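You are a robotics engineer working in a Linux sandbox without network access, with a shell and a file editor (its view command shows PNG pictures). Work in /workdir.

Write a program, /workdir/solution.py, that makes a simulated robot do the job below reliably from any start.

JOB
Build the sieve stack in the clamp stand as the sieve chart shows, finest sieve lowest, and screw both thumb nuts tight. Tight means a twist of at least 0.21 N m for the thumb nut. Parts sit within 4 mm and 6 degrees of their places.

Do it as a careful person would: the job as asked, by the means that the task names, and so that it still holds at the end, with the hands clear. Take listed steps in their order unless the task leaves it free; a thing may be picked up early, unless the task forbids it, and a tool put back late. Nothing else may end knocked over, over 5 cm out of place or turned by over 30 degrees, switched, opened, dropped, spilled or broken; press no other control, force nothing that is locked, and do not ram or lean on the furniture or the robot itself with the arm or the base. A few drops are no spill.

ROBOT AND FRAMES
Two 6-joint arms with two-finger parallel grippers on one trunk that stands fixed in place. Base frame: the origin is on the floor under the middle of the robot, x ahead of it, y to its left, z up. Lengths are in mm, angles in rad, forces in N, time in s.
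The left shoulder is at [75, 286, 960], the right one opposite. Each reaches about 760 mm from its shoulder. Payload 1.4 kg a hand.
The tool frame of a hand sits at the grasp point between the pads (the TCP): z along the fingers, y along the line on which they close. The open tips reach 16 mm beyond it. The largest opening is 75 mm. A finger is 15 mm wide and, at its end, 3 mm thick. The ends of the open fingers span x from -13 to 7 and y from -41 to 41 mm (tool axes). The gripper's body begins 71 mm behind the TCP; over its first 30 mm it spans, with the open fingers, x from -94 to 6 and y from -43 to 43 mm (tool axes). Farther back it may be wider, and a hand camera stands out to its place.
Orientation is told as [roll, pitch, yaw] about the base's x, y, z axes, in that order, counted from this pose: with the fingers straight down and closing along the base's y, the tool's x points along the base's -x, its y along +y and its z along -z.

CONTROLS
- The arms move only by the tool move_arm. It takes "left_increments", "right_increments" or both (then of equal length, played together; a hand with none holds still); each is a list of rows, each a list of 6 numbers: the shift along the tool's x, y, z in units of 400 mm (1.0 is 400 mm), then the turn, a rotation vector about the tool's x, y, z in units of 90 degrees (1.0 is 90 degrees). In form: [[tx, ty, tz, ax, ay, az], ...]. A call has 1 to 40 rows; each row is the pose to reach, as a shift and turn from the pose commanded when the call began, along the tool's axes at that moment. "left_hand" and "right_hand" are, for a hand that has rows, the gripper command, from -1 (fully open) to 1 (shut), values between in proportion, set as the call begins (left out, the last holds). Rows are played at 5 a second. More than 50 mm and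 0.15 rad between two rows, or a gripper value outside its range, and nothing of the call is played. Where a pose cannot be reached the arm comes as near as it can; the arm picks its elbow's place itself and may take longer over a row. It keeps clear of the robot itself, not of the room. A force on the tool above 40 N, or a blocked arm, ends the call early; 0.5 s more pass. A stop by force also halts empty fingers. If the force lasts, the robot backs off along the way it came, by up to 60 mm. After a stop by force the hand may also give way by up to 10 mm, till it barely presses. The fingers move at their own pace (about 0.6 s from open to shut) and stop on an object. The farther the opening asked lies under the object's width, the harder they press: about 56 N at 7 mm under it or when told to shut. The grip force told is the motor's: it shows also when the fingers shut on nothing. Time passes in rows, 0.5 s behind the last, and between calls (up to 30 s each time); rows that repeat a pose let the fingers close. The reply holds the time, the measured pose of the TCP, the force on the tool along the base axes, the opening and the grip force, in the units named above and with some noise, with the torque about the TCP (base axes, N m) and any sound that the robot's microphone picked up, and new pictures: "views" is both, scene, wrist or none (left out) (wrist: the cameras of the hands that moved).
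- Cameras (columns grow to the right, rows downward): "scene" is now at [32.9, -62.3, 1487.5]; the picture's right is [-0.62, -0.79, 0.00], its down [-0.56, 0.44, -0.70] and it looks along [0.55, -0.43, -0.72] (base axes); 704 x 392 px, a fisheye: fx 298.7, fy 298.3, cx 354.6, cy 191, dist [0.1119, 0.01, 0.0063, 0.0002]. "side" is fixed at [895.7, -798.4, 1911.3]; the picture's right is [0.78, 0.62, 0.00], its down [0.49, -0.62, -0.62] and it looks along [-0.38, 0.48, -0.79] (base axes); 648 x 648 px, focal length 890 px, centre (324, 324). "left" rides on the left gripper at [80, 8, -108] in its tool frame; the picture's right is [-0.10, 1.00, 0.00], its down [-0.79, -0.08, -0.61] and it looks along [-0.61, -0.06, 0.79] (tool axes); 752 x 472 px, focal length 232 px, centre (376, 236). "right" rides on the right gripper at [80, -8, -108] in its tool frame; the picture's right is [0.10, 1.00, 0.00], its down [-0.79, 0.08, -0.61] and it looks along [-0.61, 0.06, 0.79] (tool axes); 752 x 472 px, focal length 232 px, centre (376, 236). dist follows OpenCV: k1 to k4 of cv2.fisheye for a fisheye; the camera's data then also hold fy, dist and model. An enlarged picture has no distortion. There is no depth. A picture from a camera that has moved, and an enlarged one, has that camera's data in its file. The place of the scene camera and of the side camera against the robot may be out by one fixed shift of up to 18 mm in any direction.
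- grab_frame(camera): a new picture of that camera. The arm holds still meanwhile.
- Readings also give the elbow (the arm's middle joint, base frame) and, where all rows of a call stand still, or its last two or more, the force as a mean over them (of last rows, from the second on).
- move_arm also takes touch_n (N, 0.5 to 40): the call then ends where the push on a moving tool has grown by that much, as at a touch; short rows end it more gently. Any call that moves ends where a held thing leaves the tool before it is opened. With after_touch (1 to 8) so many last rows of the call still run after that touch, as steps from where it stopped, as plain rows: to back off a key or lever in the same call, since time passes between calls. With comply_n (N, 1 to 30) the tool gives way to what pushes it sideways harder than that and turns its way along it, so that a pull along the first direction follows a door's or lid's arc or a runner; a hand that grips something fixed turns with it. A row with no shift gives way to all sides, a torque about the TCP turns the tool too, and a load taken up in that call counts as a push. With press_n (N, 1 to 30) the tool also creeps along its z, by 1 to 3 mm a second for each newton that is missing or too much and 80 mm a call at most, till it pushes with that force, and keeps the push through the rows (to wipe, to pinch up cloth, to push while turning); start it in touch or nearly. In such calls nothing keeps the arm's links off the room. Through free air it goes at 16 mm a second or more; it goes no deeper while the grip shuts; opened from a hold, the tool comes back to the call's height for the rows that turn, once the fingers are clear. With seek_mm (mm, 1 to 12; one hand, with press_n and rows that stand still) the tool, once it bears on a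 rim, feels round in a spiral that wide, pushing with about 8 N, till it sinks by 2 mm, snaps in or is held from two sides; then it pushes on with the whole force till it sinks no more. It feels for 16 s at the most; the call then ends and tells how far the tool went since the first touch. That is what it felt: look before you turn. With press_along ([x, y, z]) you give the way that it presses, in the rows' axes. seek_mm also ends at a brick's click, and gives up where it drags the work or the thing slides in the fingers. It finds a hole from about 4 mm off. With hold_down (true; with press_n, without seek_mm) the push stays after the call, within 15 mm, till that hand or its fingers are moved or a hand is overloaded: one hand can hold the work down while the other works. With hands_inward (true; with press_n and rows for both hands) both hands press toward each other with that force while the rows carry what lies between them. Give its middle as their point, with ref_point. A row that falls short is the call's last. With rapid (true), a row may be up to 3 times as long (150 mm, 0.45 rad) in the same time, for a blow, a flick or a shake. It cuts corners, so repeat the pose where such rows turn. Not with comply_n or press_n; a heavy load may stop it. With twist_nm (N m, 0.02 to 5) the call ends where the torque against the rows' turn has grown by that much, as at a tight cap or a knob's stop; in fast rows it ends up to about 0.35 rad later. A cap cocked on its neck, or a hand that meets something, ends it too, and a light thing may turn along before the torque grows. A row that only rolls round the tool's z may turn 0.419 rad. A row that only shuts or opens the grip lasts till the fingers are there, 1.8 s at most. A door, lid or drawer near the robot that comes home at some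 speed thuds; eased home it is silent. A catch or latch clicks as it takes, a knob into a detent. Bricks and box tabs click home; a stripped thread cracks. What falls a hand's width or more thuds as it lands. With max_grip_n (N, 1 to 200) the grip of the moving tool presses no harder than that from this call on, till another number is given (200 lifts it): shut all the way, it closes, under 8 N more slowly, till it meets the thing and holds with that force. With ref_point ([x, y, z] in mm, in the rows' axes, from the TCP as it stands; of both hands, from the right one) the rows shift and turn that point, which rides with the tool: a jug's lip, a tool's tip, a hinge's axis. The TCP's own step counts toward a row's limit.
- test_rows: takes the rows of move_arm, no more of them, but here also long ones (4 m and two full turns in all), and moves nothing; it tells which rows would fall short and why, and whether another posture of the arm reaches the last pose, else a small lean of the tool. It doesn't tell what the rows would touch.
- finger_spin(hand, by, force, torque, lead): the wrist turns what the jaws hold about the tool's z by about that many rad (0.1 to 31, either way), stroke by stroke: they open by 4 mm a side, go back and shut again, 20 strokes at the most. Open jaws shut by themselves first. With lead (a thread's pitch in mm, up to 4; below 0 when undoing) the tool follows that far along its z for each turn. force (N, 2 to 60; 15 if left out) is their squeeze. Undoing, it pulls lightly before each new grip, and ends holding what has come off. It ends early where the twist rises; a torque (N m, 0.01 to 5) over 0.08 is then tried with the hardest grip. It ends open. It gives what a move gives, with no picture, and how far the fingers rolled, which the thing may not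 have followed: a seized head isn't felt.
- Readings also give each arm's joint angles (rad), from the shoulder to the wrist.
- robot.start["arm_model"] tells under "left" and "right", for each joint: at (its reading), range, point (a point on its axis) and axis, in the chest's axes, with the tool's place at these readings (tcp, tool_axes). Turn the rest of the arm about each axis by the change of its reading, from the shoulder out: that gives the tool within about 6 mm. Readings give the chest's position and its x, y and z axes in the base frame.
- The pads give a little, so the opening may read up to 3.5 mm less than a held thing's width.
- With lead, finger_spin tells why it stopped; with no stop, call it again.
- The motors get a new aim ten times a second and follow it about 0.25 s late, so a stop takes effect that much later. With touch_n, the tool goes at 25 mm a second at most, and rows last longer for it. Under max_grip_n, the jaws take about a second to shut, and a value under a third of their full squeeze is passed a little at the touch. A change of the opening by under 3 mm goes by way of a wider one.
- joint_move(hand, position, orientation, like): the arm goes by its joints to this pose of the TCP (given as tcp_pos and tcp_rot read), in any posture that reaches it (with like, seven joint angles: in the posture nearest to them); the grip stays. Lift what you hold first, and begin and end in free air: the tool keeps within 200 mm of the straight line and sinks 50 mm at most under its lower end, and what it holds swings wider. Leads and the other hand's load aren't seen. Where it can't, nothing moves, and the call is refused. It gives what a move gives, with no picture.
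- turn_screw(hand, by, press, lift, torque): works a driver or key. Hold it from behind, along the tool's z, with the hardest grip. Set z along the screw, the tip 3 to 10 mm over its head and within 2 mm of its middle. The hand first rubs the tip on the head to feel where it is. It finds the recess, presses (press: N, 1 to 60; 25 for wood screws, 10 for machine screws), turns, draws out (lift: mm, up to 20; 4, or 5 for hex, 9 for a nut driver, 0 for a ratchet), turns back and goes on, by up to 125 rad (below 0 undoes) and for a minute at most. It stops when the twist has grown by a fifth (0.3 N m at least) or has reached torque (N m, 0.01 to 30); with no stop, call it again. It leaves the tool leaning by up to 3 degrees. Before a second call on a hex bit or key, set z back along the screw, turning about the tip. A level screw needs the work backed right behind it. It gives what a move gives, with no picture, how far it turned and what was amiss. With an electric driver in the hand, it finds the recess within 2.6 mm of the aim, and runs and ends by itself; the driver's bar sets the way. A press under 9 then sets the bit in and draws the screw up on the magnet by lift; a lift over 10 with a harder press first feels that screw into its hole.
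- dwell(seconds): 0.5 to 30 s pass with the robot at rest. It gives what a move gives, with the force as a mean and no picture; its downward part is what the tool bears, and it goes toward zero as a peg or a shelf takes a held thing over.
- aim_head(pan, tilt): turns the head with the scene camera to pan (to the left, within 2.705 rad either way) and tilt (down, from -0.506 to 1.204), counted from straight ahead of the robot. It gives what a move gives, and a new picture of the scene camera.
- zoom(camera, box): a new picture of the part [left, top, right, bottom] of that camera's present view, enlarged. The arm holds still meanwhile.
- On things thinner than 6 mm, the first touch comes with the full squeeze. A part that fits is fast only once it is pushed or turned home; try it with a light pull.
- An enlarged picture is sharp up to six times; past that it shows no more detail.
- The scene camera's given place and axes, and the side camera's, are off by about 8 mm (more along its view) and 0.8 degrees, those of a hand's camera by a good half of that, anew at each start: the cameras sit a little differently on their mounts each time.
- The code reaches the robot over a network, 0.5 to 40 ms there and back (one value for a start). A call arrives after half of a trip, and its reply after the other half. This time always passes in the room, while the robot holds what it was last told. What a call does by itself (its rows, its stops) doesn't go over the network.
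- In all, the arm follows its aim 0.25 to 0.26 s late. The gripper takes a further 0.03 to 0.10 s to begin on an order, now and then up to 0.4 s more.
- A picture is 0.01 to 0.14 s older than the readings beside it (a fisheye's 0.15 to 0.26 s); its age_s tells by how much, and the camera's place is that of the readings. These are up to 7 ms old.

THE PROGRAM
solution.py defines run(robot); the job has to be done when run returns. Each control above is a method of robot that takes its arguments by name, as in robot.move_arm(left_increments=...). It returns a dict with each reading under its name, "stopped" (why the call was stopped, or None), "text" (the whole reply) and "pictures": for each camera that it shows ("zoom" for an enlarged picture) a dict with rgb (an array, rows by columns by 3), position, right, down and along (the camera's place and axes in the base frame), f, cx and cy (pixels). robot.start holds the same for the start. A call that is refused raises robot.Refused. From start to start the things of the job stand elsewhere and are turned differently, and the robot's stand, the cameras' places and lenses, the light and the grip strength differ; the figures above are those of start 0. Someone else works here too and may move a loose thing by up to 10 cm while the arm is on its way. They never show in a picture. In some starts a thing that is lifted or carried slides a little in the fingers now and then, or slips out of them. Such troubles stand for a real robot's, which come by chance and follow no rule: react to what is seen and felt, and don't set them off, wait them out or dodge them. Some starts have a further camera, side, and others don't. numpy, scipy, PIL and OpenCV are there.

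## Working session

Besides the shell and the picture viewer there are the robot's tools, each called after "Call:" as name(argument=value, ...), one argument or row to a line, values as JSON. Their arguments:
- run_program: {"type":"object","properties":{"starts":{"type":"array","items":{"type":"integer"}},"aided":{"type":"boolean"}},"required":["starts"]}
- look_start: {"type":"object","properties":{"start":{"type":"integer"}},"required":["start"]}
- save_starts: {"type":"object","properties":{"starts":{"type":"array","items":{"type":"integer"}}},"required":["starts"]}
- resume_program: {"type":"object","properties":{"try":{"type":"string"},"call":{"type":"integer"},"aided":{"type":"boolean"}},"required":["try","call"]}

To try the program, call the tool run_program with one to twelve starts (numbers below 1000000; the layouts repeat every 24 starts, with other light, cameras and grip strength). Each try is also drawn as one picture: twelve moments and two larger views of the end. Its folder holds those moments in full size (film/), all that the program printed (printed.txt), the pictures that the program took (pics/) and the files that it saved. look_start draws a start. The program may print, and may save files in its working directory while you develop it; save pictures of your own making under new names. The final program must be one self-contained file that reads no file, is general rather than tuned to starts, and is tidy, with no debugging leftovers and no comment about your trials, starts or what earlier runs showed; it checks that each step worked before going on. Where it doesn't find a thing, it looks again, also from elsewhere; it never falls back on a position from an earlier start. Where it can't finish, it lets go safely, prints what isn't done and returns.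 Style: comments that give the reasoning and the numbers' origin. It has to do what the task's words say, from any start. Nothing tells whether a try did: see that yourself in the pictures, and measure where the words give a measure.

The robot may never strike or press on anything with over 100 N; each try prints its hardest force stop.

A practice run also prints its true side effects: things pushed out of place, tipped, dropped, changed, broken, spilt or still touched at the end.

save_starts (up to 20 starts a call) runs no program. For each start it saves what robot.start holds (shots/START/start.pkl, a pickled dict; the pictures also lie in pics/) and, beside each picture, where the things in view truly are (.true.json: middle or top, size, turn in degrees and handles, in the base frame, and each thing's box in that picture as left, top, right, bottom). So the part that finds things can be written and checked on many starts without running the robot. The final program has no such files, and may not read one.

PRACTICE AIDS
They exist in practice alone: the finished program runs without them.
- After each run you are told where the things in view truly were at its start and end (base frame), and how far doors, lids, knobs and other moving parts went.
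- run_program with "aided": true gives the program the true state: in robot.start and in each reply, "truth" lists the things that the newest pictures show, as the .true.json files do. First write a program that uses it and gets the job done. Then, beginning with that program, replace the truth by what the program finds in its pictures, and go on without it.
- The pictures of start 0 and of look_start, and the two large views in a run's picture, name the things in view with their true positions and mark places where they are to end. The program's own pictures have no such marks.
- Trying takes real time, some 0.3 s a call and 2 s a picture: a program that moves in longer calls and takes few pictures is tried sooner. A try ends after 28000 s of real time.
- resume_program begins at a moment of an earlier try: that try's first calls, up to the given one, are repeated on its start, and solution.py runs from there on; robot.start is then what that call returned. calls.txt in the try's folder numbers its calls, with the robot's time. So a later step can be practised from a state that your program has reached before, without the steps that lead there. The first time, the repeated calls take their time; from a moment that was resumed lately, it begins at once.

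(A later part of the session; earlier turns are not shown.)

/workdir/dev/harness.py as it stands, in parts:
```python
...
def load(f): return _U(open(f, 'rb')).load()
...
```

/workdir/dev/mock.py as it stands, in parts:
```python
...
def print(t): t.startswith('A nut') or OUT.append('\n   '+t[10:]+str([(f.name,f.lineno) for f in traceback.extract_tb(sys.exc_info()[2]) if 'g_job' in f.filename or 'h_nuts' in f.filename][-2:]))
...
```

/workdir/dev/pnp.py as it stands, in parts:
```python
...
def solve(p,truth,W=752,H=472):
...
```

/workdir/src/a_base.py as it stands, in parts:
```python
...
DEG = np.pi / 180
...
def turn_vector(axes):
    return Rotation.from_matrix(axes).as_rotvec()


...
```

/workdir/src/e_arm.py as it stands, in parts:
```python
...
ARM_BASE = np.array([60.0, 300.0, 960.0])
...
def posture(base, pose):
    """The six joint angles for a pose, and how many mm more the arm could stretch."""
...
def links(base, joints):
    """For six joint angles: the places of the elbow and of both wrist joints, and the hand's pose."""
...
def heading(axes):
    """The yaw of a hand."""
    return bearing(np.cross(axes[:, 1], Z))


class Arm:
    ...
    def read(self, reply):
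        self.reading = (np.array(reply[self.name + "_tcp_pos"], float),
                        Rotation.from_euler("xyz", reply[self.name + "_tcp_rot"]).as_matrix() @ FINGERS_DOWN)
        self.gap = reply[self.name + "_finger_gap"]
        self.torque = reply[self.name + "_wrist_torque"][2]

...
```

```bash
cd /workdir && export OMP_NUM_THREADS=1 OPENBLAS_NUM_THREADS=1 && cat > /tmp/k.py <<'E'
exec(open('/workdir/dev/v.py').read())
class U(pickle.Unpickler):
    def persistent_load(s,k): return None
np.set_printoptions(precision=2,suppress=True,linewidth=200)
A=[];B=[]
for m in U(open(f'/workdir/runs/036_start55/moves.pkl','rb')).load():
    if m[1]!='left' or m[0]<990: continue
    base=ARM_BASE; q=posture(base,m[3])[0]; c=posture(base,m[2])[0]
    p0=links(base,q)[1]
    J=np.array([np.r_[(p[0]-p0[0])/1e3,turn_vector(p[1]@p0[1].T)]/1e-4 for p in (links(base,q+1e-4*e)[1] for e in np.eye(6))])
    t=-J@np.r_[m[5],m[6]]
    if m[5][2]>3: A.append(c-q);B.append(t)
    if m[0]<1030 and m[0]%2: print(m[0],q,(1e3*(c-q)).round(),t)
A=np.array(A);B=np.array(B)
print([(np.polyfit(A[:,i],B[:,i],1).round(2).tolist(),float(np.corrcoef(A[:,i],B[:,i])[0,1].round(2))) for i in range(6)], A.mean(0)*1e3,B.mean(0))
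E
python3 /tmp/k.py
```

```text
993 [-0.62  0.59  1.3   0.43  1.17 -0.76] [ -3. -24.  44. -78. -26.  58.] [ 0.71 -0.38  0.25  0.3   0.35  0.12]
995 [-0.06  0.69  1.14  0.69 -1.28  0.96] [  -7.   62. -131.  173.   -4.  108.] [-0.32 -0.51 -0.2   0.02 -0.21 -0.01]
997 [-0.62  0.59  1.3   0.44  1.18 -0.77] [ -2. -26.  47. -93. -31.  67.] [ 0.84 -0.13  0.69  0.56  0.41  0.18]
999 [-0.62  0.59  1.3   0.43  1.17 -0.76] [ -3. -25.  48. -85. -26.  60.] [ 1.06 -0.42  0.09  0.17  0.38  0.07]
1001 [-0.62  0.59  1.36  0.32  1.21 -0.72] [  3. -10.  52. -48. -66.  19.] [ 2.4   4.71  3.3   0.68 -0.52 -0.32]
1003 [-0.6   0.47  1.6  -0.04  1.07 -0.47] [  6.  -4.  36. -11. -77.   7.] [ 2.12  3.53  2.53  0.7  -0.21 -0.25]
1005 [-0.57  0.39  1.75 -0.24  0.89 -0.32] [  6.  -2.  26.   8. -76.   2.] [ 1.72  4.05  2.79  0.9  -0.17 -0.2 ]
1007 [-0.53  0.32  1.88 -0.39  0.69 -0.21] [  7.   1.  13.  33. -75.   2.] [ 0.84  3.97  2.81  1.1  -0.18 -0.18]
1009 [-0.48  0.28  1.96 -0.47  0.47 -0.14] [  6.   2.   9.  40. -71.  12.] [ 0.35  2.7   2.03  0.9  -0.07 -0.03]
1011 [-0.41  0.25  2.01 -0.51  0.24 -0.08] [  4.   4.   7.  41. -58.  28.] [-0.5   2.52  1.6   0.74 -0.28  0.03]
1013 [-0.34  0.24  2.02 -0.53  0.   -0.03] [  6.   9.   0.  59. -60.  41.] [-0.48  2.9   1.88  0.92 -0.16  0.2 ]
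1015 [-0.27  0.25  2.01 -0.53 -0.24  0.01] [  3.  17. -13.  83. -52.  59.] [-0.69  3.42  1.22  0.66  0.02  0.4 ]
1017 [-0.21  0.28  1.96 -0.49 -0.47  0.08] [ -2.  20. -15.  92. -40.  69.] [-1.19  3.35  1.32  0.69  0.14  0.44]
1019 [-0.15  0.33  1.88 -0.42 -0.69  0.16] [ -5.  21. -18. 103. -35.  71.] [-1.73  3.76  1.75  0.65  0.18  0.48]
1021 [-0.11  0.39  1.77 -0.31 -0.89  0.25] [ -6.  26. -30. 130. -34. 100.] [-1.73  3.4   2.17  0.62  0.14  0.6 ]
1023 [-0.08  0.47  1.61 -0.1  -1.07  0.41] [ -8.  33. -37. 146. -22. 116.] [-1.82  4.12  2.88  0.63  0.36  0.68]
1025 [-0.06  0.6   1.36  0.29 -1.25  0.7 ] [-12.  44. -55. 174.  13. 131.] [-2.38  4.33  2.75  0.35  0.76  0.55]
1027 [-0.06  0.7   1.09  0.71 -1.27  0.98] [  -8.   59. -111.  176.  -17.   91.] [ 0.37  0.03 -0.23 -0.21  0.31  0.1 ]
1029 [-0.63  0.79  0.88  0.97  1.25 -1.11] [ -6. -40.  92. -98.   9.  64.] [-0.64 -0.38 -0.83 -0.64 -0.08 -0.16]
[([239.01, -0.08], 0.84), ([15.24, 3.48], 0.3), ([0.1, 2.33], 0.0), ([-1.24, 0.88], -0.36), ([10.7, 0.53], 0.89), ([7.08, -0.17], 0.89)] [  0.56  13.47  -0.95  67.49 -48.97  45.32] [0.06 3.69 2.33 0.8  0.01 0.15]
```

```bash
cd /workdir && export OMP_NUM_THREADS=1 OPENBLAS_NUM_THREADS=1 && cat > /tmp/k2.py <<'E'
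exec(open('/workdir/dev/v.py').read())
class U(pickle.Unpickler):
    def persistent_load(s,k): return None
np.set_printoptions(precision=1,suppress=True,linewidth=200)
import sys
R=[tuple(map(int,a.split('-'))) for a in sys.argv[2:]]
for m in U(open(f'/workdir/runs/{sys.argv[1]}/moves.pkl','rb')).load():
    if any(a<=m[0]<=b for a,b in R): print(m[0],m[1][0],round(heading(m[3][1])/DEG),m[2][0]-m[3][0],turn_vector(m[2][1]@m[3][1].T)/DEG,m[4],m[5],m[6],m[7])
E
python3 /tmp/k2.py 036_start55 901-935 962-980 1119-1136 1163-1196; grep -n "917\|966" runs/036_start55/printed.txt | head
```

```text
901 l 37 [ 3.1 -1.7  1.3] [-0.4 -0.1 -0.5] 45.5 [-1.3, 0.4, -1.0] [0.02, 0.03, 0.04] 2
902 l 37 [ 2.3 -2.7  0.9] [-0.4 -0.3 -0.4] 27.8 [-1.4, 0.1, 0.2] [0.02, -0.04, 0.04] 1
903 l -86 [-1.6  0.6 -7.3] [ 0.9  0.6 -0.1] 27.8 [-0.8, 0.1, 1.8] [0.0, 0.03, 0.07] 26
904 l -86 [ 0.4  0.9 -4.8] [ 0.7  0.1 -0. ] 45.4 [-0.9, 0.5, 1.0] [-0.02, -0.01, -0.06] 3
905 l 44 [-0.3  1.9 -2.3] [0.9 0.4 0.6] 45.4 [-1.9, 3.8, -1.1] [-0.05, -0.01, -0.02] 23
906 l 37 [ 2.8 -1.8  2.8] [-0.6 -0.6 -0.6] 45.4 [2.5, -2.9, 0.6] [0.0, -0.02, -0.01] 3
908 l 37 [ 2.1 -1.2  2. ] [-0.5 -0.2 -0.4] 45.4 [1.1, -1.2, -0.6] [0.02, -0.01, 0.05] 2
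909 l 36 [ 2.2 -1.6  0.7] [-0.7 -0.5 -0.2] 27.4 [-1.2, 0.0, 0.1] [-0.04, -0.02, -0.06] 1
910 l -86 [-2.2 -0.5 -5.6] [ 0.4  1.  -0.3] 27.2 [-1.7, -2.6, 1.4] [0.04, 0.01, 0.04] 26
911 l -86 [ 0.1 -0.9 -2.5] [ 0.3  0.4 -0.3] 46.3 [0.5, -0.7, -0.2] [0.0, -0.02, 0.06] 3
912 l 44 [-0.6  0.7 -0.7] [0.9 0.3 0.5] 46.3 [-2.2, 3.8, -0.6] [-0.03, -0.03, -0.02] 23
913 l 37 [ 3.3 -2.8  3.3] [-0.5 -0.4 -0.5] 46.3 [2.0, -2.6, 1.0] [0.05, 0.0, 0.02] 3
915 l 36 [ 1.5 -0.9 -0.9] [-0.   0.4 -0.3] 46.3 [-1.5, 2.1, -0.3] [0.0, -0.02, 0.02] 2
916 l 37 [ 2.1 -2.5 -0.4] [-0.5 -0.1 -0.4] 27.7 [-1.6, 0.5, 0.5] [0.01, -0.01, 0.02] 1
918 l 23 [-0.6 -0.6 -2.6] [ 0.8  0.7 -1. ] 46.1 [0.1, 0.9, 0.0] [0.01, -0.03, 0.0] 3
919 l 46 [-1.7 -0.  -0.8] [ 1.5  0.8 -0.9] 46.1 [-3.1, 3.7, -0.6] [-0.05, -0.01, 0.0] 5
920 l 38 [ 1.2 -4.   3.1] [-0.2 -0.  -2.2] 46.1 [2.5, -2.4, 0.0] [0.02, 0.01, 0.01] 3
922 l 38 [ 1.  -3.6  3. ] [-0.2 -0.  -1.8] 46.1 [3.0, -2.4, 0.6] [0.03, 0.01, 0.0] 2
923 l 38 [ 0.9 -3.9  2.8] [-0.2  0.2 -1.8] 27.8 [3.9, -2.5, 0.8] [0.06, 0.05, 0.04] 1
924 l -85 [-3.6 -0.1 -5.5] [ 0.8  2.3 -1.3] 26.8 [-1.2, -2.6, 1.2] [0.05, 0.05, 0.05] 26
925 l -85 [-0.1 -1.  -2.9] [ 0.6  0.6 -1.4] 46.2 [-3.6, -1.2, 0.1] [-0.02, -0.03, -0.01] 3
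926 l 46 [-1.7 -0.1 -1.1] [ 1.3  0.7 -0.8] 46.2 [-0.1, 0.4, -0.3] [0.03, -0.04, -0.04] 23
927 l 38 [ 2.4 -4.2  3.6] [-0.2 -0.2 -2.1] 46.2 [2.4, -3.3, -0.2] [0.04, -0.02, 0.03] 3
929 l 38 [ 1.4 -3.1  2.3] [-0.1  0.1 -1.7] 46.2 [0.6, -1.0, 0.1] [0.03, 0.0, 0.01] 2
930 l 38 [ 1.5 -3.6  1.5] [ 0.   0.  -1.7] 27.7 [-1.4, 0.9, 0.4] [0.01, -0.02, 0.04] 1
931 l -84 [-2.8 -0.9 -6.1] [ 0.9  2.1 -1.6] 27.7 [-2.1, -3.0, 1.7] [0.02, 0.03, 0.05] 26
932 l -84 [ 0.5 -1.5 -2.7] [ 0.7  0.9 -1.5] 45.5 [1.5, 0.2, -0.2] [-0.02, -0.04, 0.01] 3
933 l 46 [-1.8  0.2 -2.4] [ 1.2  0.8 -0.7] 45.5 [-3.4, 3.9, -1.3] [-0.05, -0.01, -0.02] 23
934 l 38 [ 1.9 -3.7  2.9] [ 0.  -0.1 -2. ] 45.5 [3.2, -1.9, 0.5] [0.05, 0.02, 0.04] 3
962 l 39 [ 2.6 -4.   2.4] [-0.  -0.  -2.3] 46.3 [1.5, -3.7, 1.1] [0.05, 0.02, 0.05] 3
964 l 38 [ 1.6 -3.6  1.6] [ 0.   0.2 -2. ] 46.3 [1.8, -1.4, 0.5] [0.02, -0.03, 0.02] 2
965 l 38 [ 1.6 -4.1  2. ] [-0.1  0.3 -2. ] 28.1 [2.7, -3.0, -0.3] [0.05, 0.0, 0.08] 1
967 l -6 [-1.2 -2.4 -2. ] [ 0.4  0.4 -1.4] 46.0 [-1.8, 0.2, -1.6] [-0.04, -0.07, 0.0] 3
968 l 47 [-2.1 -2.1 -1.5] [ 1.2  0.  -1.6] 46.0 [-2.6, 3.8, -0.9] [-0.04, 0.01, -0.03] 10
969 l 39 [ 0.7 -4.5  2.8] [-0.1 -0.2 -2.4] 46.0 [1.6, -3.0, 1.2] [0.03, 0.03, 0.05] 3
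971 l 39 [-0.9 -4.2  1.8] [ 0.  -0.  -2.3] 46.0 [2.8, -3.1, 0.6] [0.02, 0.05, 0.06] 2
972 l 38 [ 0.2 -4.3  2.4] [-0.3 -0.9 -1.9] 27.4 [-2.5, 2.7, 0.3] [0.0, -0.04, -0.02] 1
973 l -84 [-4.2 -2.  -6.5] [ 0.7  1.4 -1.9] 27.3 [-2.5, -2.4, 0.1] [-0.02, 0.11, 0.07] 26
974 l -84 [-1.4 -1.8 -2.7] [ 0.6  0.7 -1.8] 46.5 [0.2, 0.4, 0.2] [0.01, -0.02, 0.02] 3
975 l 46 [-3.3 -0.7 -2.3] [ 1.2  0.5 -1.5] 46.5 [-2.6, 4.2, -1.5] [-0.03, -0.01, 0.02] 23
976 l 39 [ 0.5 -4.3  2.5] [ 0.  -0.4 -2.5] 46.5 [3.0, -3.3, 0.8] [0.02, -0.03, 0.04] 3
978 l 39 [-0.4 -3.9  2. ] [ 0.1 -0.4 -2.3] 46.5 [3.0, -3.8, 0.4] [0.02, 0.01, 0.04] 2
979 l 38 [ 0.4 -4.   2.4] [ 0.2 -0.6 -1.8] 27.8 [-2.6, 3.2, 0.4] [-0.01, -0.09, 0.07] 1
980 l -84 [-3.7 -2.1 -6. ] [ 0.8  1.4 -1.9] 28.1 [-0.1, -0.7, 1.8] [0.03, 0.06, 0.08] 26
1119 l -12 [ 0.5 -1.6  1.7] [ 0.2 -0.2 -1.2] 46.2 [1.9, 0.1, 0.5] [0.02, 0.04, -0.04] 9
1120 l 42 [8.4 9.5 1.8] [ 0.4  0.9 -2. ] 46.2 [-1.0, -0.9, -0.9] [-0.04, -0.04, 0.0] 20
1121 r -55 [-0.8  0.6 -1. ] [-0.1 -0.6 -0.3] 45.5 [0.7, -1.4, 1.2] [0.04, 0.03, 0.04] 2
1131 l -17 [5.  2.5 3.1] [ 0.6 -0.9 -1.8] 46.2 [-1.4, 1.4, 0.3] [0.01, 0.06, -0.01] 18
1134 l 55 [7.3 9.  3.9] [ 0.5  0.7 -2. ] 46.2 [-0.1, -1.9, -1.2] [-0.01, -0.05, -0.01] 19
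1135 r 2 [-0.2  1.  -1.2] [-0.3 -0.7  0.1] 45.5 [-2.4, -3.4, -0.3] [-0.01, 0.07, 0.0] 25
1163 l 32 [-4.6  0.6 -3.5] [ 1.2  0.3 -0.8] 46.2 [-2.2, 3.7, -1.4] [-0.03, 0.02, -0.06] 18
1164 l 24 [-1.2 -3.8  2.5] [-0.1 -0.5 -2.3] 46.2 [3.1, -3.2, 0.7] [0.03, 0.05, 0.0] 4
1166 l 24 [-1.5 -3.   1.8] [-0.  -0.3 -2.2] 46.2 [1.9, -2.7, 0.3] [0.06, 0.02, 0.05] 2
1167 l 24 [-1.2 -3.8  2.3] [-0.1 -0.4 -2.2] 26.4 [1.0, -2.8, 0.0] [-0.05, 0.02, 0.05] 1
1168 l 25 [ -2.   -4.  -14.4] [-0.4  1.9 -2.7] 26.4 [-4.0, -3.8, 9.7] [0.35, 0.25, 0.03] 3
1169 l 20 [ -3.   -4.2 -14.7] [-0.1  2.4 -3.2] 26.4 [-4.1, -2.5, 8.6] [0.28, 0.15, 0.07] 3
1170 l 16 [ -3.2  -3.8 -14.9] [ 0.2  2.4 -3.2] 26.4 [-3.9, -3.2, 8.8] [0.31, 0.22, 0.12] 3
1171 l 11 [ -4.   -3.7 -14.9] [ 0.5  2.3 -3.2] 26.4 [-3.6, -2.3, 7.4] [0.27, 0.18, 0.09] 3
1172 l 7 [ -4.3  -3.4 -15.3] [ 0.9  2.5 -3.2] 26.4 [-3.4, -2.6, 6.6] [0.29, 0.23, 0.14] 3
1173 l 2 [ -5.2  -2.9 -15.1] [ 1.1  2.6 -3.3] 26.4 [-2.3, -2.0, 6.5] [0.23, 0.09, 0.14] 3
1174 l -3 [ -5.7  -2.9 -15.5] [ 1.5  2.6 -2.9] 26.4 [-3.0, -2.1, 6.5] [0.23, 0.2, 0.14] 3
1175 l -8 [ -6.9  -2.4 -15.5] [ 1.8  2.4 -2.8] 26.4 [-2.5, 0.0, 6.5] [0.19, 0.19, 0.13] 3
1176 l -12 [ -7.1  -2.  -15.5] [ 2.1  2.4 -3. ] 26.4 [-1.7, -0.5, 4.7] [0.08, 0.17, 0.13] 3
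1177 l -17 [ -6.5  -1.8 -15. ] [ 2.5  2.6 -2.9] 26.4 [-1.8, -0.4, 5.7] [0.06, 0.2, 0.1] 3
1178 l -22 [ -7.   -1.7 -14.9] [ 2.8  2.3 -2.9] 26.5 [-2.3, 0.5, 5.0] [-0.03, 0.18, 0.1] 3
1179 l -27 [ -7.4  -1.  -17. ] [ 3.2  2.2 -2.9] 26.5 [-0.8, 0.6, 5.0] [-0.13, 0.13, 0.15] 3
1180 l -32 [ -7.5  -0.7 -18.7] [ 3.5  2.2 -3.1] 26.5 [-1.5, 1.4, 5.7] [-0.09, 0.2, 0.15] 3
1181 l -36 [ -6.7  -0.2 -20.5] [ 3.7  2.3 -2.9] 26.5 [-5.0, 2.7, 3.1] [-0.25, 0.1, 0.12] 3
1182 l -41 [ -6.9   0.1 -22.2] [ 3.8  2.5 -2.6] 26.5 [-4.2, 2.6, 5.0] [-0.32, 0.11, 0.08] 3
1183 l -47 [ -6.5   1.  -23.7] [ 4.   2.4 -2.2] 26.5 [-5.3, 3.2, 4.1] [-0.28, 0.2, 0.1] 3
1184 l -52 [ -6.3   1.2 -23.4] [ 3.9  2.1 -1.9] 26.5 [-4.4, 2.7, 5.1] [-0.31, 0.18, 0.11] 3
1185 l -56 [ -6.2   1.5 -23.2] [ 3.7  1.9 -2.1] 26.5 [-5.1, 4.0, 6.3] [-0.31, 0.26, 0.09] 3
1186 l -61 [ -5.1   1.5 -22.7] [ 3.9  1.8 -2.1] 26.5 [-5.2, 4.6, 5.4] [-0.32, 0.25, 0.17] 3
1187 l -66 [ -4.6   1.5 -22.5] [ 3.6  1.6 -1.5] 26.5 [-5.3, 4.1, 6.2] [-0.31, 0.29, 0.12] 3
1188 l -71 [ -3.    1.2 -21.6] [ 3.3  1.5 -1. ] 26.5 [-5.0, 5.0, 7.9] [-0.12, 0.29, 0.15] 3
1189 l -75 [ -2.8   1.1 -21.3] [ 3.2  1.3 -1.1] 26.5 [-4.7, 2.6, 7.7] [-0.2, 0.34, 0.09] 3
1190 l -80 [ -2.5   0.7 -20.9] [ 3.   1.1 -1.3] 26.5 [-3.3, 1.1, 8.3] [-0.14, 0.55, 0.13] 3
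1191 l -85 [ -2.2   0.7 -20.6] [ 2.8  0.9 -1. ] 26.5 [-1.7, 1.4, 7.1] [-0.1, 0.58, 0.14] 3
1192 l -90 [ -2.4   1.2 -20.2] [ 2.6  0.8 -0.6] 26.5 [2.1, 0.0, 12.3] [0.11, 0.58, 0.14] 3
1193 l -94 [ -1.8   1.  -19.9] [ 3.1  0.8 -0.5] 26.5 [3.7, -0.8, 11.3] [0.17, 0.44, 0.15] 3
1194 l -93 [-3.4 -1.3 -3. ] [ 0.6  0.8 -1.7] 26.5 [-4.0, -3.0, -0.2] [-0.16, 0.09, 0.1] 3
1195 l -93 [-2.  -1.7 -0.7] [ 0.5  0.3 -1.7] 46.5 [3.7, -0.2, 0.4] [-0.04, -0.03, -0.03] 3
1196 l 32 [-4.   0.3 -3.6] [ 1.1  0.4 -1. ] 46.5 [-2.4, 4.3, -1.3] [0.0, 0.0, -0.01] 18
```

```bash
cd /workdir && export OMP_NUM_THREADS=1 OPENBLAS_NUM_THREADS=1 && cat > /tmp/k.py <<'E'
exec(open('/workdir/dev/v.py').read())
from scipy.optimize import least_squares
class U(pickle.Unpickler):
    def persistent_load(s,k): return None
np.set_printoptions(precision=2,suppress=True,linewidth=200)
def jac(base,q):
    p0=links(base,q)[1]
    return np.array([np.r_[(p[0]-p0[0])/1e3,turn_vector(p[1]@p0[1].T)]/1e-4 for p in (links(base,q+1e-4*e)[1] for e in np.eye(6))])
for run,nm,side,n0 in(('036_start55','left',1,967),('028_start0','right',-1,0),('027_start0','right',-1,0)):
    base=ARM_BASE*(1,side,1)
    M=[m for m in U(open(f'/workdir/runs/{run}/moves.pkl','rb')).load() if m[1]==nm and m[0]>=n0 and m[3][0][2]>990 and m[3][0][0]>500]
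    if len(M[0])<7: print(len(M[0])); continue
    Q=np.array([posture(base,m[3])[0] for m in M]); J=np.array([jac(base,q) for q in Q]); W=np.array([np.r_[m[5],m[6]] for m in M])
    T=-np.einsum('nij,nj->ni',J,W)
    Dl=np.array([np.r_[(m[2][0]-m[3][0])/1e3,turn_vector(m[2][1]@m[3][1].T)] for m in M])
    P=np.array([m[3][0] for m in M]); P=(P-P.mean(0))/1e3
    def f(x):
        pred=np.einsum('nij,ni->nj',J,T*x[:6])+x[6:]; pred[:,:3]+=np.cross(x[9:],P)
        return ((pred-Dl)*[1e3,1e3,1e3,150,150,150]).ravel()
    r=least_squares(f,np.zeros(12)); print(run,len(M),'K',1/r.x[:6],'E',r.x[6:9]*1e3,r.x[9:]/DEG,'rms',r.fun.reshape(-1,6).std(0))
E
python3 /tmp/k.py
```

```text
036_start55 216 K [ 702.74  133.2  -696.59   50.77   74.1    24.97] E [-5.16 -3.44 -2.36] [ 0.63  0.93 -2.46] rms [4.4  2.3  4.02 3.17 2.49 2.21]
028_start0 168 K [-858.52  116.24 -537.38  -88.8   134.25   22.48] E [-3.53 -3.35 -2.48] [-0.25  0.54 -0.42] rms [2.1  1.34 2.65 1.28 1.72 1.89]
027_start0 147 K [-768.01  206.46  464.3   -72.25   54.99   57.26] E [-2.36 -2.84 -4.95] [ 0.12  0.8  -0.64] rms [1.88 1.36 3.08 1.14 2.03 1.75]
```

```bash
cd /workdir && export OMP_NUM_THREADS=1 OPENBLAS_NUM_THREADS=1 && python3 /tmp/k2.py 036_start55 1143-1162; cat > /tmp/k.py <<'E'
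exec(open('/workdir/dev/v.py').read())
class U(pickle.Unpickler):
    def persistent_load(s,k): return None
np.set_printoptions(precision=2,suppress=True,linewidth=200)
def jac(base,q):
    p0=links(base,q)[1]
    return np.array([np.r_[(p[0]-p0[0])/1e3,turn_vector(p[1]@p0[1].T)]/1e-4 for p in (links(base,q+1e-4*e)[1] for e in np.eye(6))])
for run,nm,side,(a,b),(c,d) in(('036_start55','left',1,(1151,1162),(1169,1193)),('028_start0','right',-1,(1044,1055),(1062,1086))):
    base=ARM_BASE*(1,side,1)
    A=U(open(f'/workdir/runs/{run}/moves.pkl','rb')).load()
    def row(m): return np.r_[heading(m[3][1]),m[5],m[6],(m[2][0]-m[3][0])/1e3,turn_vector(m[2][1]@m[3][1].T)]
    F=np.array([row(m) for m in A if a<=m[0]<=b])[::-1]; print(F[:,0]/DEG)
    TT=[];QQ=[]
    for m in A:
        if c<=m[0]<=d:
            r=row(m); r=r-np.array([np.interp(r[0],F[:,0],F[:,k]) for k in range(13)])
            J=jac(base,posture(base,m[3])[0]); t=-J@r[1:7]; dq=np.linalg.solve(J.T,r[7:]); TT.append(t);QQ.append(dq)
            if m[0]%3==0: print(m[0],r[1:7],'tau',t,'dq',(1e3*dq).round())
    TT=np.array(TT);QQ=np.array(QQ); print('K',(TT*TT).sum(0)/(TT*QQ).sum(0))
E
python3 /tmp/k.py
```

```text
1143 l -12 [-2.1 -1.8  1.9] [ 0.4 -0.5 -2.3] 46.2 [0.4, -1.1, -0.1] [0.01, 0.02, -0.04] 2
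1144 l -13 [-2.1 -1.8  1.9] [ 0.3 -0.5 -1.8] 46.2 [2.2, -1.3, 0.0] [0.01, 0.03, -0.03] 2
1145 l -13 [-3.2 -1.2  0.4] [-0.2  0.1 -1.6] 46.2 [1.9, -1.0, -0.2] [0.0, -0.02, -0.03] 2
1147 l -13 [-3.1 -2.7 -4.2] [ 1.3  0.7 -2.1] 46.2 [-2.4, 0.9, -0.6] [-0.02, -0.01, 0.03] 4
1148 l -13 [-3.9 -2.1 -0.6] [ 0.8  0.4 -1.7] 46.2 [2.1, -1.3, -0.2] [-0.02, -0.05, -0.01] 2
1150 l 32 [-4.1  1.  -4.3] [ 1.3  0.5 -0.9] 46.2 [0.3, 0.2, 0.0] [0.01, 0.03, -0.09] 9
1151 l 25 [-1.4 -4.8  2.5] [-0.2 -0.5 -2.4] 46.2 [2.7, -3.5, 0.8] [0.03, 0.02, 0.01] 3
1153 l 1 [-2.3 -4.9  2.8] [-0.1 -0.6 -2.2] 46.2 [2.7, -2.0, 0.4] [0.01, 0.03, 0.01] 6
1155 l -23 [-2.3 -4.1  3.7] [ 0.1 -1.  -2.2] 46.2 [2.4, -1.3, 0.4] [-0.01, 0.06, 0.01] 6
1157 l -46 [-3.8 -3.3 -5. ] [ 1.2  0.5 -2.4] 46.2 [-1.7, 1.0, -0.3] [-0.01, -0.01, 0.03] 6
1159 l -70 [-4.1 -2.3 -5.1] [ 0.7  0.4 -2.4] 46.2 [-3.7, 0.4, 0.1] [-0.01, -0.03, 0.0] 6
1161 l -93 [-4.  -2.1 -2.8] [-0.1  0.5 -2.2] 46.2 [-3.0, -0.4, -0.4] [0.01, 0.01, 0.04] 6
[-92.68 -69.62 -46.42 -22.74   1.23  24.53]
1170 [-6.6  -0.26  8.15  0.29  0.2   0.11] tau [ 1.9   4.32  2.14  0.39 -0.58 -0.34] dq [  7.  11.   5.  54. -32. -33.]
1173 [-5.    0.06  6.08  0.22  0.06  0.13] tau [ 1.27  3.36  1.75  0.6  -0.27 -0.19] dq [  8.   5.  11.  50. -31. -16.]
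1176 [-4.23  1.1   4.3   0.08  0.12  0.12] tau [ 0.54  2.49  1.06  0.44 -0.15 -0.03] dq [  3.   4.  11.  51. -18.   1.]
1179 [-2.48  1.5   4.72 -0.12  0.08  0.14] tau [-0.17  2.79  1.64  0.85 -0.14  0.16] dq [  2.   5.   8.  56. -11.  19.]
1182 [-3.35  2.08  5.15 -0.31  0.11  0.05] tau [-0.13  3.12  1.67  0.88  0.14  0.34] dq [ 1.  8.  8. 50. -1. 30.]
1185 [-2.58  3.25  6.44 -0.3   0.28  0.07] tau [-0.95  3.57  2.02  0.84  0.14  0.42] dq [ 0.  6. 13. 46. 11. 42.]
1188 [-1.34  4.65  7.83 -0.11  0.32  0.15] tau [-2.05  4.06  2.45  0.78  0.06  0.34] dq [-3.  7.  5. 58. 37. 47.]
1191 [ 1.55  1.52  7.32 -0.1   0.58  0.11] tau [-1.3   3.26  2.34  0.48  0.19  0.52] dq [-2. 12. -3. 74. 39. 70.]
K [395.88 459.3  460.43  13.35  13.1    8.5 ]
[-54.91 -29.09  -3.69  21.46  46.84  72.39]
1062 [-0.43 -1.09  5.66 -0.13  0.27  0.01] tau [ 0.5   2.44  1.65  0.26 -0.38 -0.19] dq [  4.  11.  -5.  40. -25. -26.]
1065 [-2.65 -3.82  4.64  0.05 -0.01  0.02] tau [ 1.64  2.38  1.35  0.43 -0.1  -0.  ] dq [  1.   9.   1.  27. -12.  -9.]
1068 [-3.32 -3.52  3.65 -0.09  0.06  0.08] tau [1.37 1.9  0.8  0.26 0.06 0.09] dq [  3.   7.  -6.  40. -13.  -3.]
1071 [-2.92 -1.7   3.59 -0.04 -0.04  0.05] tau [0.52 1.98 1.   0.48 0.03 0.09] dq [  3.   5.   1.  32. -11.   4.]
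1074 [-2.05 -1.04  1.38 -0.01 -0.08  0.05] tau [0.26 0.88 0.23 0.14 0.09 0.07] dq [-2.  4.  6. 11.  5. 10.]
1077 [-0.47 -0.15  2.02 -0.18  0.07  0.12] tau [-0.09  0.89  0.66  0.24 -0.01  0.22] dq [ 1.  4. -3. 26. -1. 21.]
1080 [-0.93 -0.65  3.28 -0.1   0.2   0.13] tau [0.11 1.42 0.88 0.21 0.16 0.25] dq [-2.  3. -1. 33. 16. 31.]
1083 [ 2.82  1.33  5.46 -0.38  0.28  0.08] tau [-0.47  2.01  2.16  0.64  0.12  0.35] dq [ 1.  4.  1. 33. 22. 42.]
1086 [ 3.4   1.1   5.6  -0.19  0.27  0.14] tau [-0.36  2.13  1.89  0.49  0.56  0.2 ] dq [ -2.  10. -10.  32.  41.  38.]
K [ 450.02  279.79 -615.39   13.46   12.77    8.27]
```

```bash
cd /workdir && for r in 036_start52 036_start55 034_start53 034_start50; do echo == $r; grep -A4 " PICK " runs/$r/log.txt | grep "PICK\| r7 \|held gap" | sed 's/.*PICK \([^[]*\).*\] \(.*\) ease.*/\1 \2/; s/.* r7 s\(....\) d.* a \(\[.*\]\).*/   a \2/; s/.*skew/   skew/' | tr '\n' ' ' | sed 's/\] \([a-z0-9]\)/]\n\1/g'; echo; done; sed -n 224,262p runs/036_start52/log.txt | cut -c1-150
```

```text
== 036_start52
pan  left tilt 44 yaw -21/-7    a [-1.7 -0.5  0. ]
0.125 mm sieve  left tilt 42 yaw -26/-7    a [-0.8 -0.4  0. ]
0.25 mm sieve  right tilt 38 yaw 9/9    a [ 2.9  2.  -0. ]
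0.5 mm sieve  left tilt 38 yaw -9/-7    a [-1.2  0.3  0. ]
1 mm sieve  left tilt 38 yaw -37/-3    a [-0.8 -0.2  0. ]
2 mm sieve  right tilt 38 yaw 14/13    a [ 1.   0.3 -0. ]
4 mm sieve  left tilt 38 yaw -10/-15    a [-1.3  0.3  0. ]
lid  right tilt 42 yaw -5/21    a [2.4 2.  0. ]
bar  left tilt 38 yaw 268/-19    a [-2.  -0.2 -0.2]
bar  right tilt 78 yaw -19/91    a [-0.1  0.4 -0.4]
sleeve  right tilt 42 yaw 13/28    a [-2.5  2.4 -0. ]
sleeve  right tilt 42 yaw 16/28    a [-0.6 -0.7  0. ] 
== 036_start55
pan  left tilt 42 yaw -11/-12    a [ 0.7 -0.4 -0. ]
0.125 mm sieve  left tilt 42 yaw -16/-8    a [ 0.3 -0.7 -0. ]
0.25 mm sieve  right tilt 44 yaw 2/8    a [-0.8  0.7 -0. ]
0.5 mm sieve  left tilt 38 yaw -0/-8    a [ 1.2 -0.9 -0. ]
1 mm sieve  right tilt 50 yaw 27/8    a [-0.5  0.6  0. ]
2 mm sieve  right tilt 50 yaw 3/12    a [-0.9  0.8  0. ]
4 mm sieve  left tilt 38 yaw -2/-16    a [ 0.9 -0.7 -0. ]
lid  left tilt 38 yaw -52/-24    a [-1.   0.9  0. ]
bar  left tilt 40 yaw 273/-10    a [-0.9 -0.4  0.1]
bar  right tilt 80 yaw -10/90    a [ 0.2 -0.  -0.5]
sleeve  left tilt 48 yaw -30/-30    a [0.  0.6 0. ]
sleeve  left tilt 52 yaw -51/-19    a [-0.8  0.8 -0. ]
sleeve  right tilt 38 yaw 8/55    a [-1.   1.3  0. ]
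sleeve  left tilt 40 yaw -16/-19    a [ 0.6 -0.2  0. ]
nut  right tilt 50 yaw 22/31    a [-0.5  1.  -0. ]
nut  left tilt 40 yaw -21/-19    a [ 0.1 -0.1 -0. ] 
== 034_start53
pan  left tilt 38 yaw -20/-7    a [-0.5 -0.1  0. ]
pan  left tilt 38 yaw -20/15    a [-0.5 -0.6  0. ]
0.125 mm sieve  right tilt 38 yaw 60/35    a [ 1.8 -0.7  0. ]
0.25 mm sieve  right tilt 38 yaw 7/35    a [-2.1  0.5  0. ]
0.5 mm sieve  left tilt 38 yaw -9/15    a [-0.2 -0.   0. ]
1 mm sieve  right tilt 38 yaw 65/31    a [ 1.3 -0.1  0. ]
2 mm sieve  right tilt 38 yaw 22/35    a [-1.  -0.4  0. ]
4 mm sieve  left tilt 38 yaw -28/-1    a [-0.5  0.5  0. ]
lid  right tilt 38 yaw 27/39    a [-1.2 -0.   0. ]
bar  right tilt 38 yaw 90/-7    a [ 1.1 -0.7  0. ]
bar  left tilt 78 yaw -7/-67    a [0.2 2.3 1.4]
sleeve  left tilt 44 yaw -5/-42    a [ 1.1  0.5 -0. ]
sleeve  left tilt 44 yaw -6/-42    a [-0.8  0.9  0. ]
sleeve  right tilt 38 yaw 32/44    a [-3.3  0.  -0. ]
nut  right tilt 38 yaw 19/31    a [-1.5  0.  -0. ]
nut  right tilt 38 yaw 32/44    a [-0.   0.2 -0. ] 
== 034_start50
pan  left tilt 46 yaw -4/-8    a [ 0.5  0.2 -0. ]
0.125 mm sieve  right tilt 38 yaw 37/8    a [ 0.4 -0.1 -0. ]
0.25 mm sieve  right tilt 38 yaw -10/12    a [-3.8  0.3  0. ]
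0.5 mm sieve  left tilt 52 yaw -16/-12    a [ 0.9 -0.9 -0. ]
1 mm sieve  right tilt 38 yaw 29/8 1 mm sieve  right tilt 38 yaw 40/4    a [ 0.9 -0.4 -0. ]
2 mm sieve  right tilt 38 yaw 2/12    a [-3.1 -0.4 -0. ]
4 mm sieve  right tilt 38 yaw 47/24    a [ 2.4  1.  -0. ]
lid  right tilt 38 yaw -5/24    a [-3.3  0.2  0. ]
bar  right tilt 38 yaw 84/-10    a [-1.5  0.2  0. ]
bar  left tilt 80 yaw -10/-90    a [-0.3 -0.   0.3]
sleeve  right tilt 38 yaw 18/17    a [-0.5  0.3 -0. ]
sleeve  right tilt 46 yaw 45/28    a [3.3 1.2 0. ]
sleeve  right tilt 44 yaw 45/28    a [1.4 1.1 0. ] 
295 t=455 PICK bar [511.3   0.9 976.3] right tilt 78 yaw -19/91 ease 13
  299 ASM r20 s0.62 d [ 4.5 -6.1  5.2] a [-2.1  0.1 -2.1] top [1.9 0.5] 0.7s
  300 BAR r8 s0.60 d [ 2.3 -1.3  1.6] a [ 1.2 -0.7 -1.2]  0.2s
  302 BAR r7 s0.62 d [ 0.7 -2.  -1.6] a [-0.1  0.4 -0.4]  0.1s
  304 BAR r5 s0.65 d [-1.8  1.2 -1.4] a [0.6 0.4 0.3]  0.1s
  308 BAR r6 s0.74 d [-3.2  1.   0.7] a [1.  0.9 0.2]  1.4s
  held gap 23.3 hold [ 8.1  0.1 20. ] offset [22.2 -0.7 -8.4] skew [ 6.6 -3.1  0.5]
  310 ASM r20 s0.53 d [-1.4 13.9  0.9] a [ 2.8 -1.  -0.3] top [ 2.4 -0.3] 0.8s
  310 ASM r46 s0.58 d [-1.3 15.8  1.5] a [ 4.8 -0.8 -3. ] top [1.8 0.4] 1.1s
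  310 BAR r5 s0.76 d [-0.  -0.6 -0. ] a [0.1 0.  0. ]  0.4s
  312 ASM r10 s0.61 d [ 2.4  1.4 -0.6] a [ 0.  -0.4  2.1] top [1.4 0.6] 0.5s
  314 ASM r10 s0.64 d [ 0.6 -2.4  0. ] a [ 0.2 -0.1  0.7] top [2.  0.2] 0.5s
  316 ASM r10 s0.67 d [0.2 0.1 0.8] a [ 0.4 -0.   0.1] top [2.5 1.3] 0.5s
  319 ASM r7 s0.69 d [-0.2 -0.4  1.1] a [ 0.1 -0.   0.2] top [2.2 1.4] 0.4s
  319 BAR r3 s0.81 d [-0.1 -0.  -0.1] a [-0.1 -0.2  0.1]  0.2s
  319 miss [ 1.2 -1.2 48.8] lean 0.5 gap 23.3 
  324 ASM r7 s0.69 d [0.2 0.  0.3] a [ 0.1 -0.  -0. ] top [2.3 1.6] 0.4s
  324 BAR r3 s0.83 d [-0.  -0.  -0.1] a [-0.1 -0.2  0. ]  0.2s
  324 miss [ 2.4 -1.8 48. ] lean 1.0 gap 23.3 
  327 ASM r7 s0.69 d [-0.5  0.6  0.2] a [ 0. -0.  0.] top [2.3 1.9] 0.4s
  327 BAR r3 s0.81 d [0.1 0.1 0.2] a [ 0.2  0.2 -0.1]  0.1s
  327 miss [ 1.3 -1.8 44.9] lean 0.8 gap 23.3 
  329 ASM r7 s0.70 d [-0.2  0.9 -0.2] a [-0.1 -0.1  0.1] top [2.3 2. ] 0.3s
  329 BAR r3 s0.80 d [-0.  -0.  -0.1] a [-0.  0.  0.]  0.2s
  329 miss [ 0.9 -2.2 44.9] lean 0.3 gap 23.3 
  332 ASM r7 s0.67 d [-0.7  0.9  0.5] a [ 0.1 -0.   0.1] top [2.2 2.2] 0.4s
  332 BAR r3 s0.82 d [-0.1 -0.  -0.1] a [-0.  -0.1  0. ]  0.2s
  332 miss [ 1.2 -2.  43.5] lean 0.2 gap 23.3 
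  335 ASM r7 s0.69 d [-0.3 -0.   0.4] a [ 0.1 -0.  -0. ] top [2.3 2.3] 0.3s
  335 BAR r3 s0.81 d [0.1 0.1 0.3] a [ 0.3  0.1 -0.1]  0.1s
  335 miss [-0.4 -1.2 44.2] lean 0.4 gap 23.3 
  342 lowered [-0.   0.9  1.5] cmd [-1.2  0.   0.1]
  343 ASM r7 s0.68 d [-0.1 -0.8 -1.7] a [-0.2  0.3 -0. ] top [2.3 1.4] 0.4s
  343 BAR r3 s0.78 d [ 0.1 -0.2 -0.1] a [ 0.1 -0.1 -0. ]  0.1s
  343 miss [-0.5 -0.3  6.8] lean 0.8 gap 23.3 
  346 ASM r12 s0.66 d [-2.   0.6  6. ] a [ 0.5  0.1 -0.4] top [2.2 1. ] 0.4s
  346 BAR r6 s0.89 d [-0.5  3.3  2. ] a [0.9 0.1 0.1]  0.3s
== checkpoint 346 t 518 wall 511
346 t=518 PICK sleeve [ 363.2 -228.5  772.3] right tilt 42 yaw 13/28 ease 15
```

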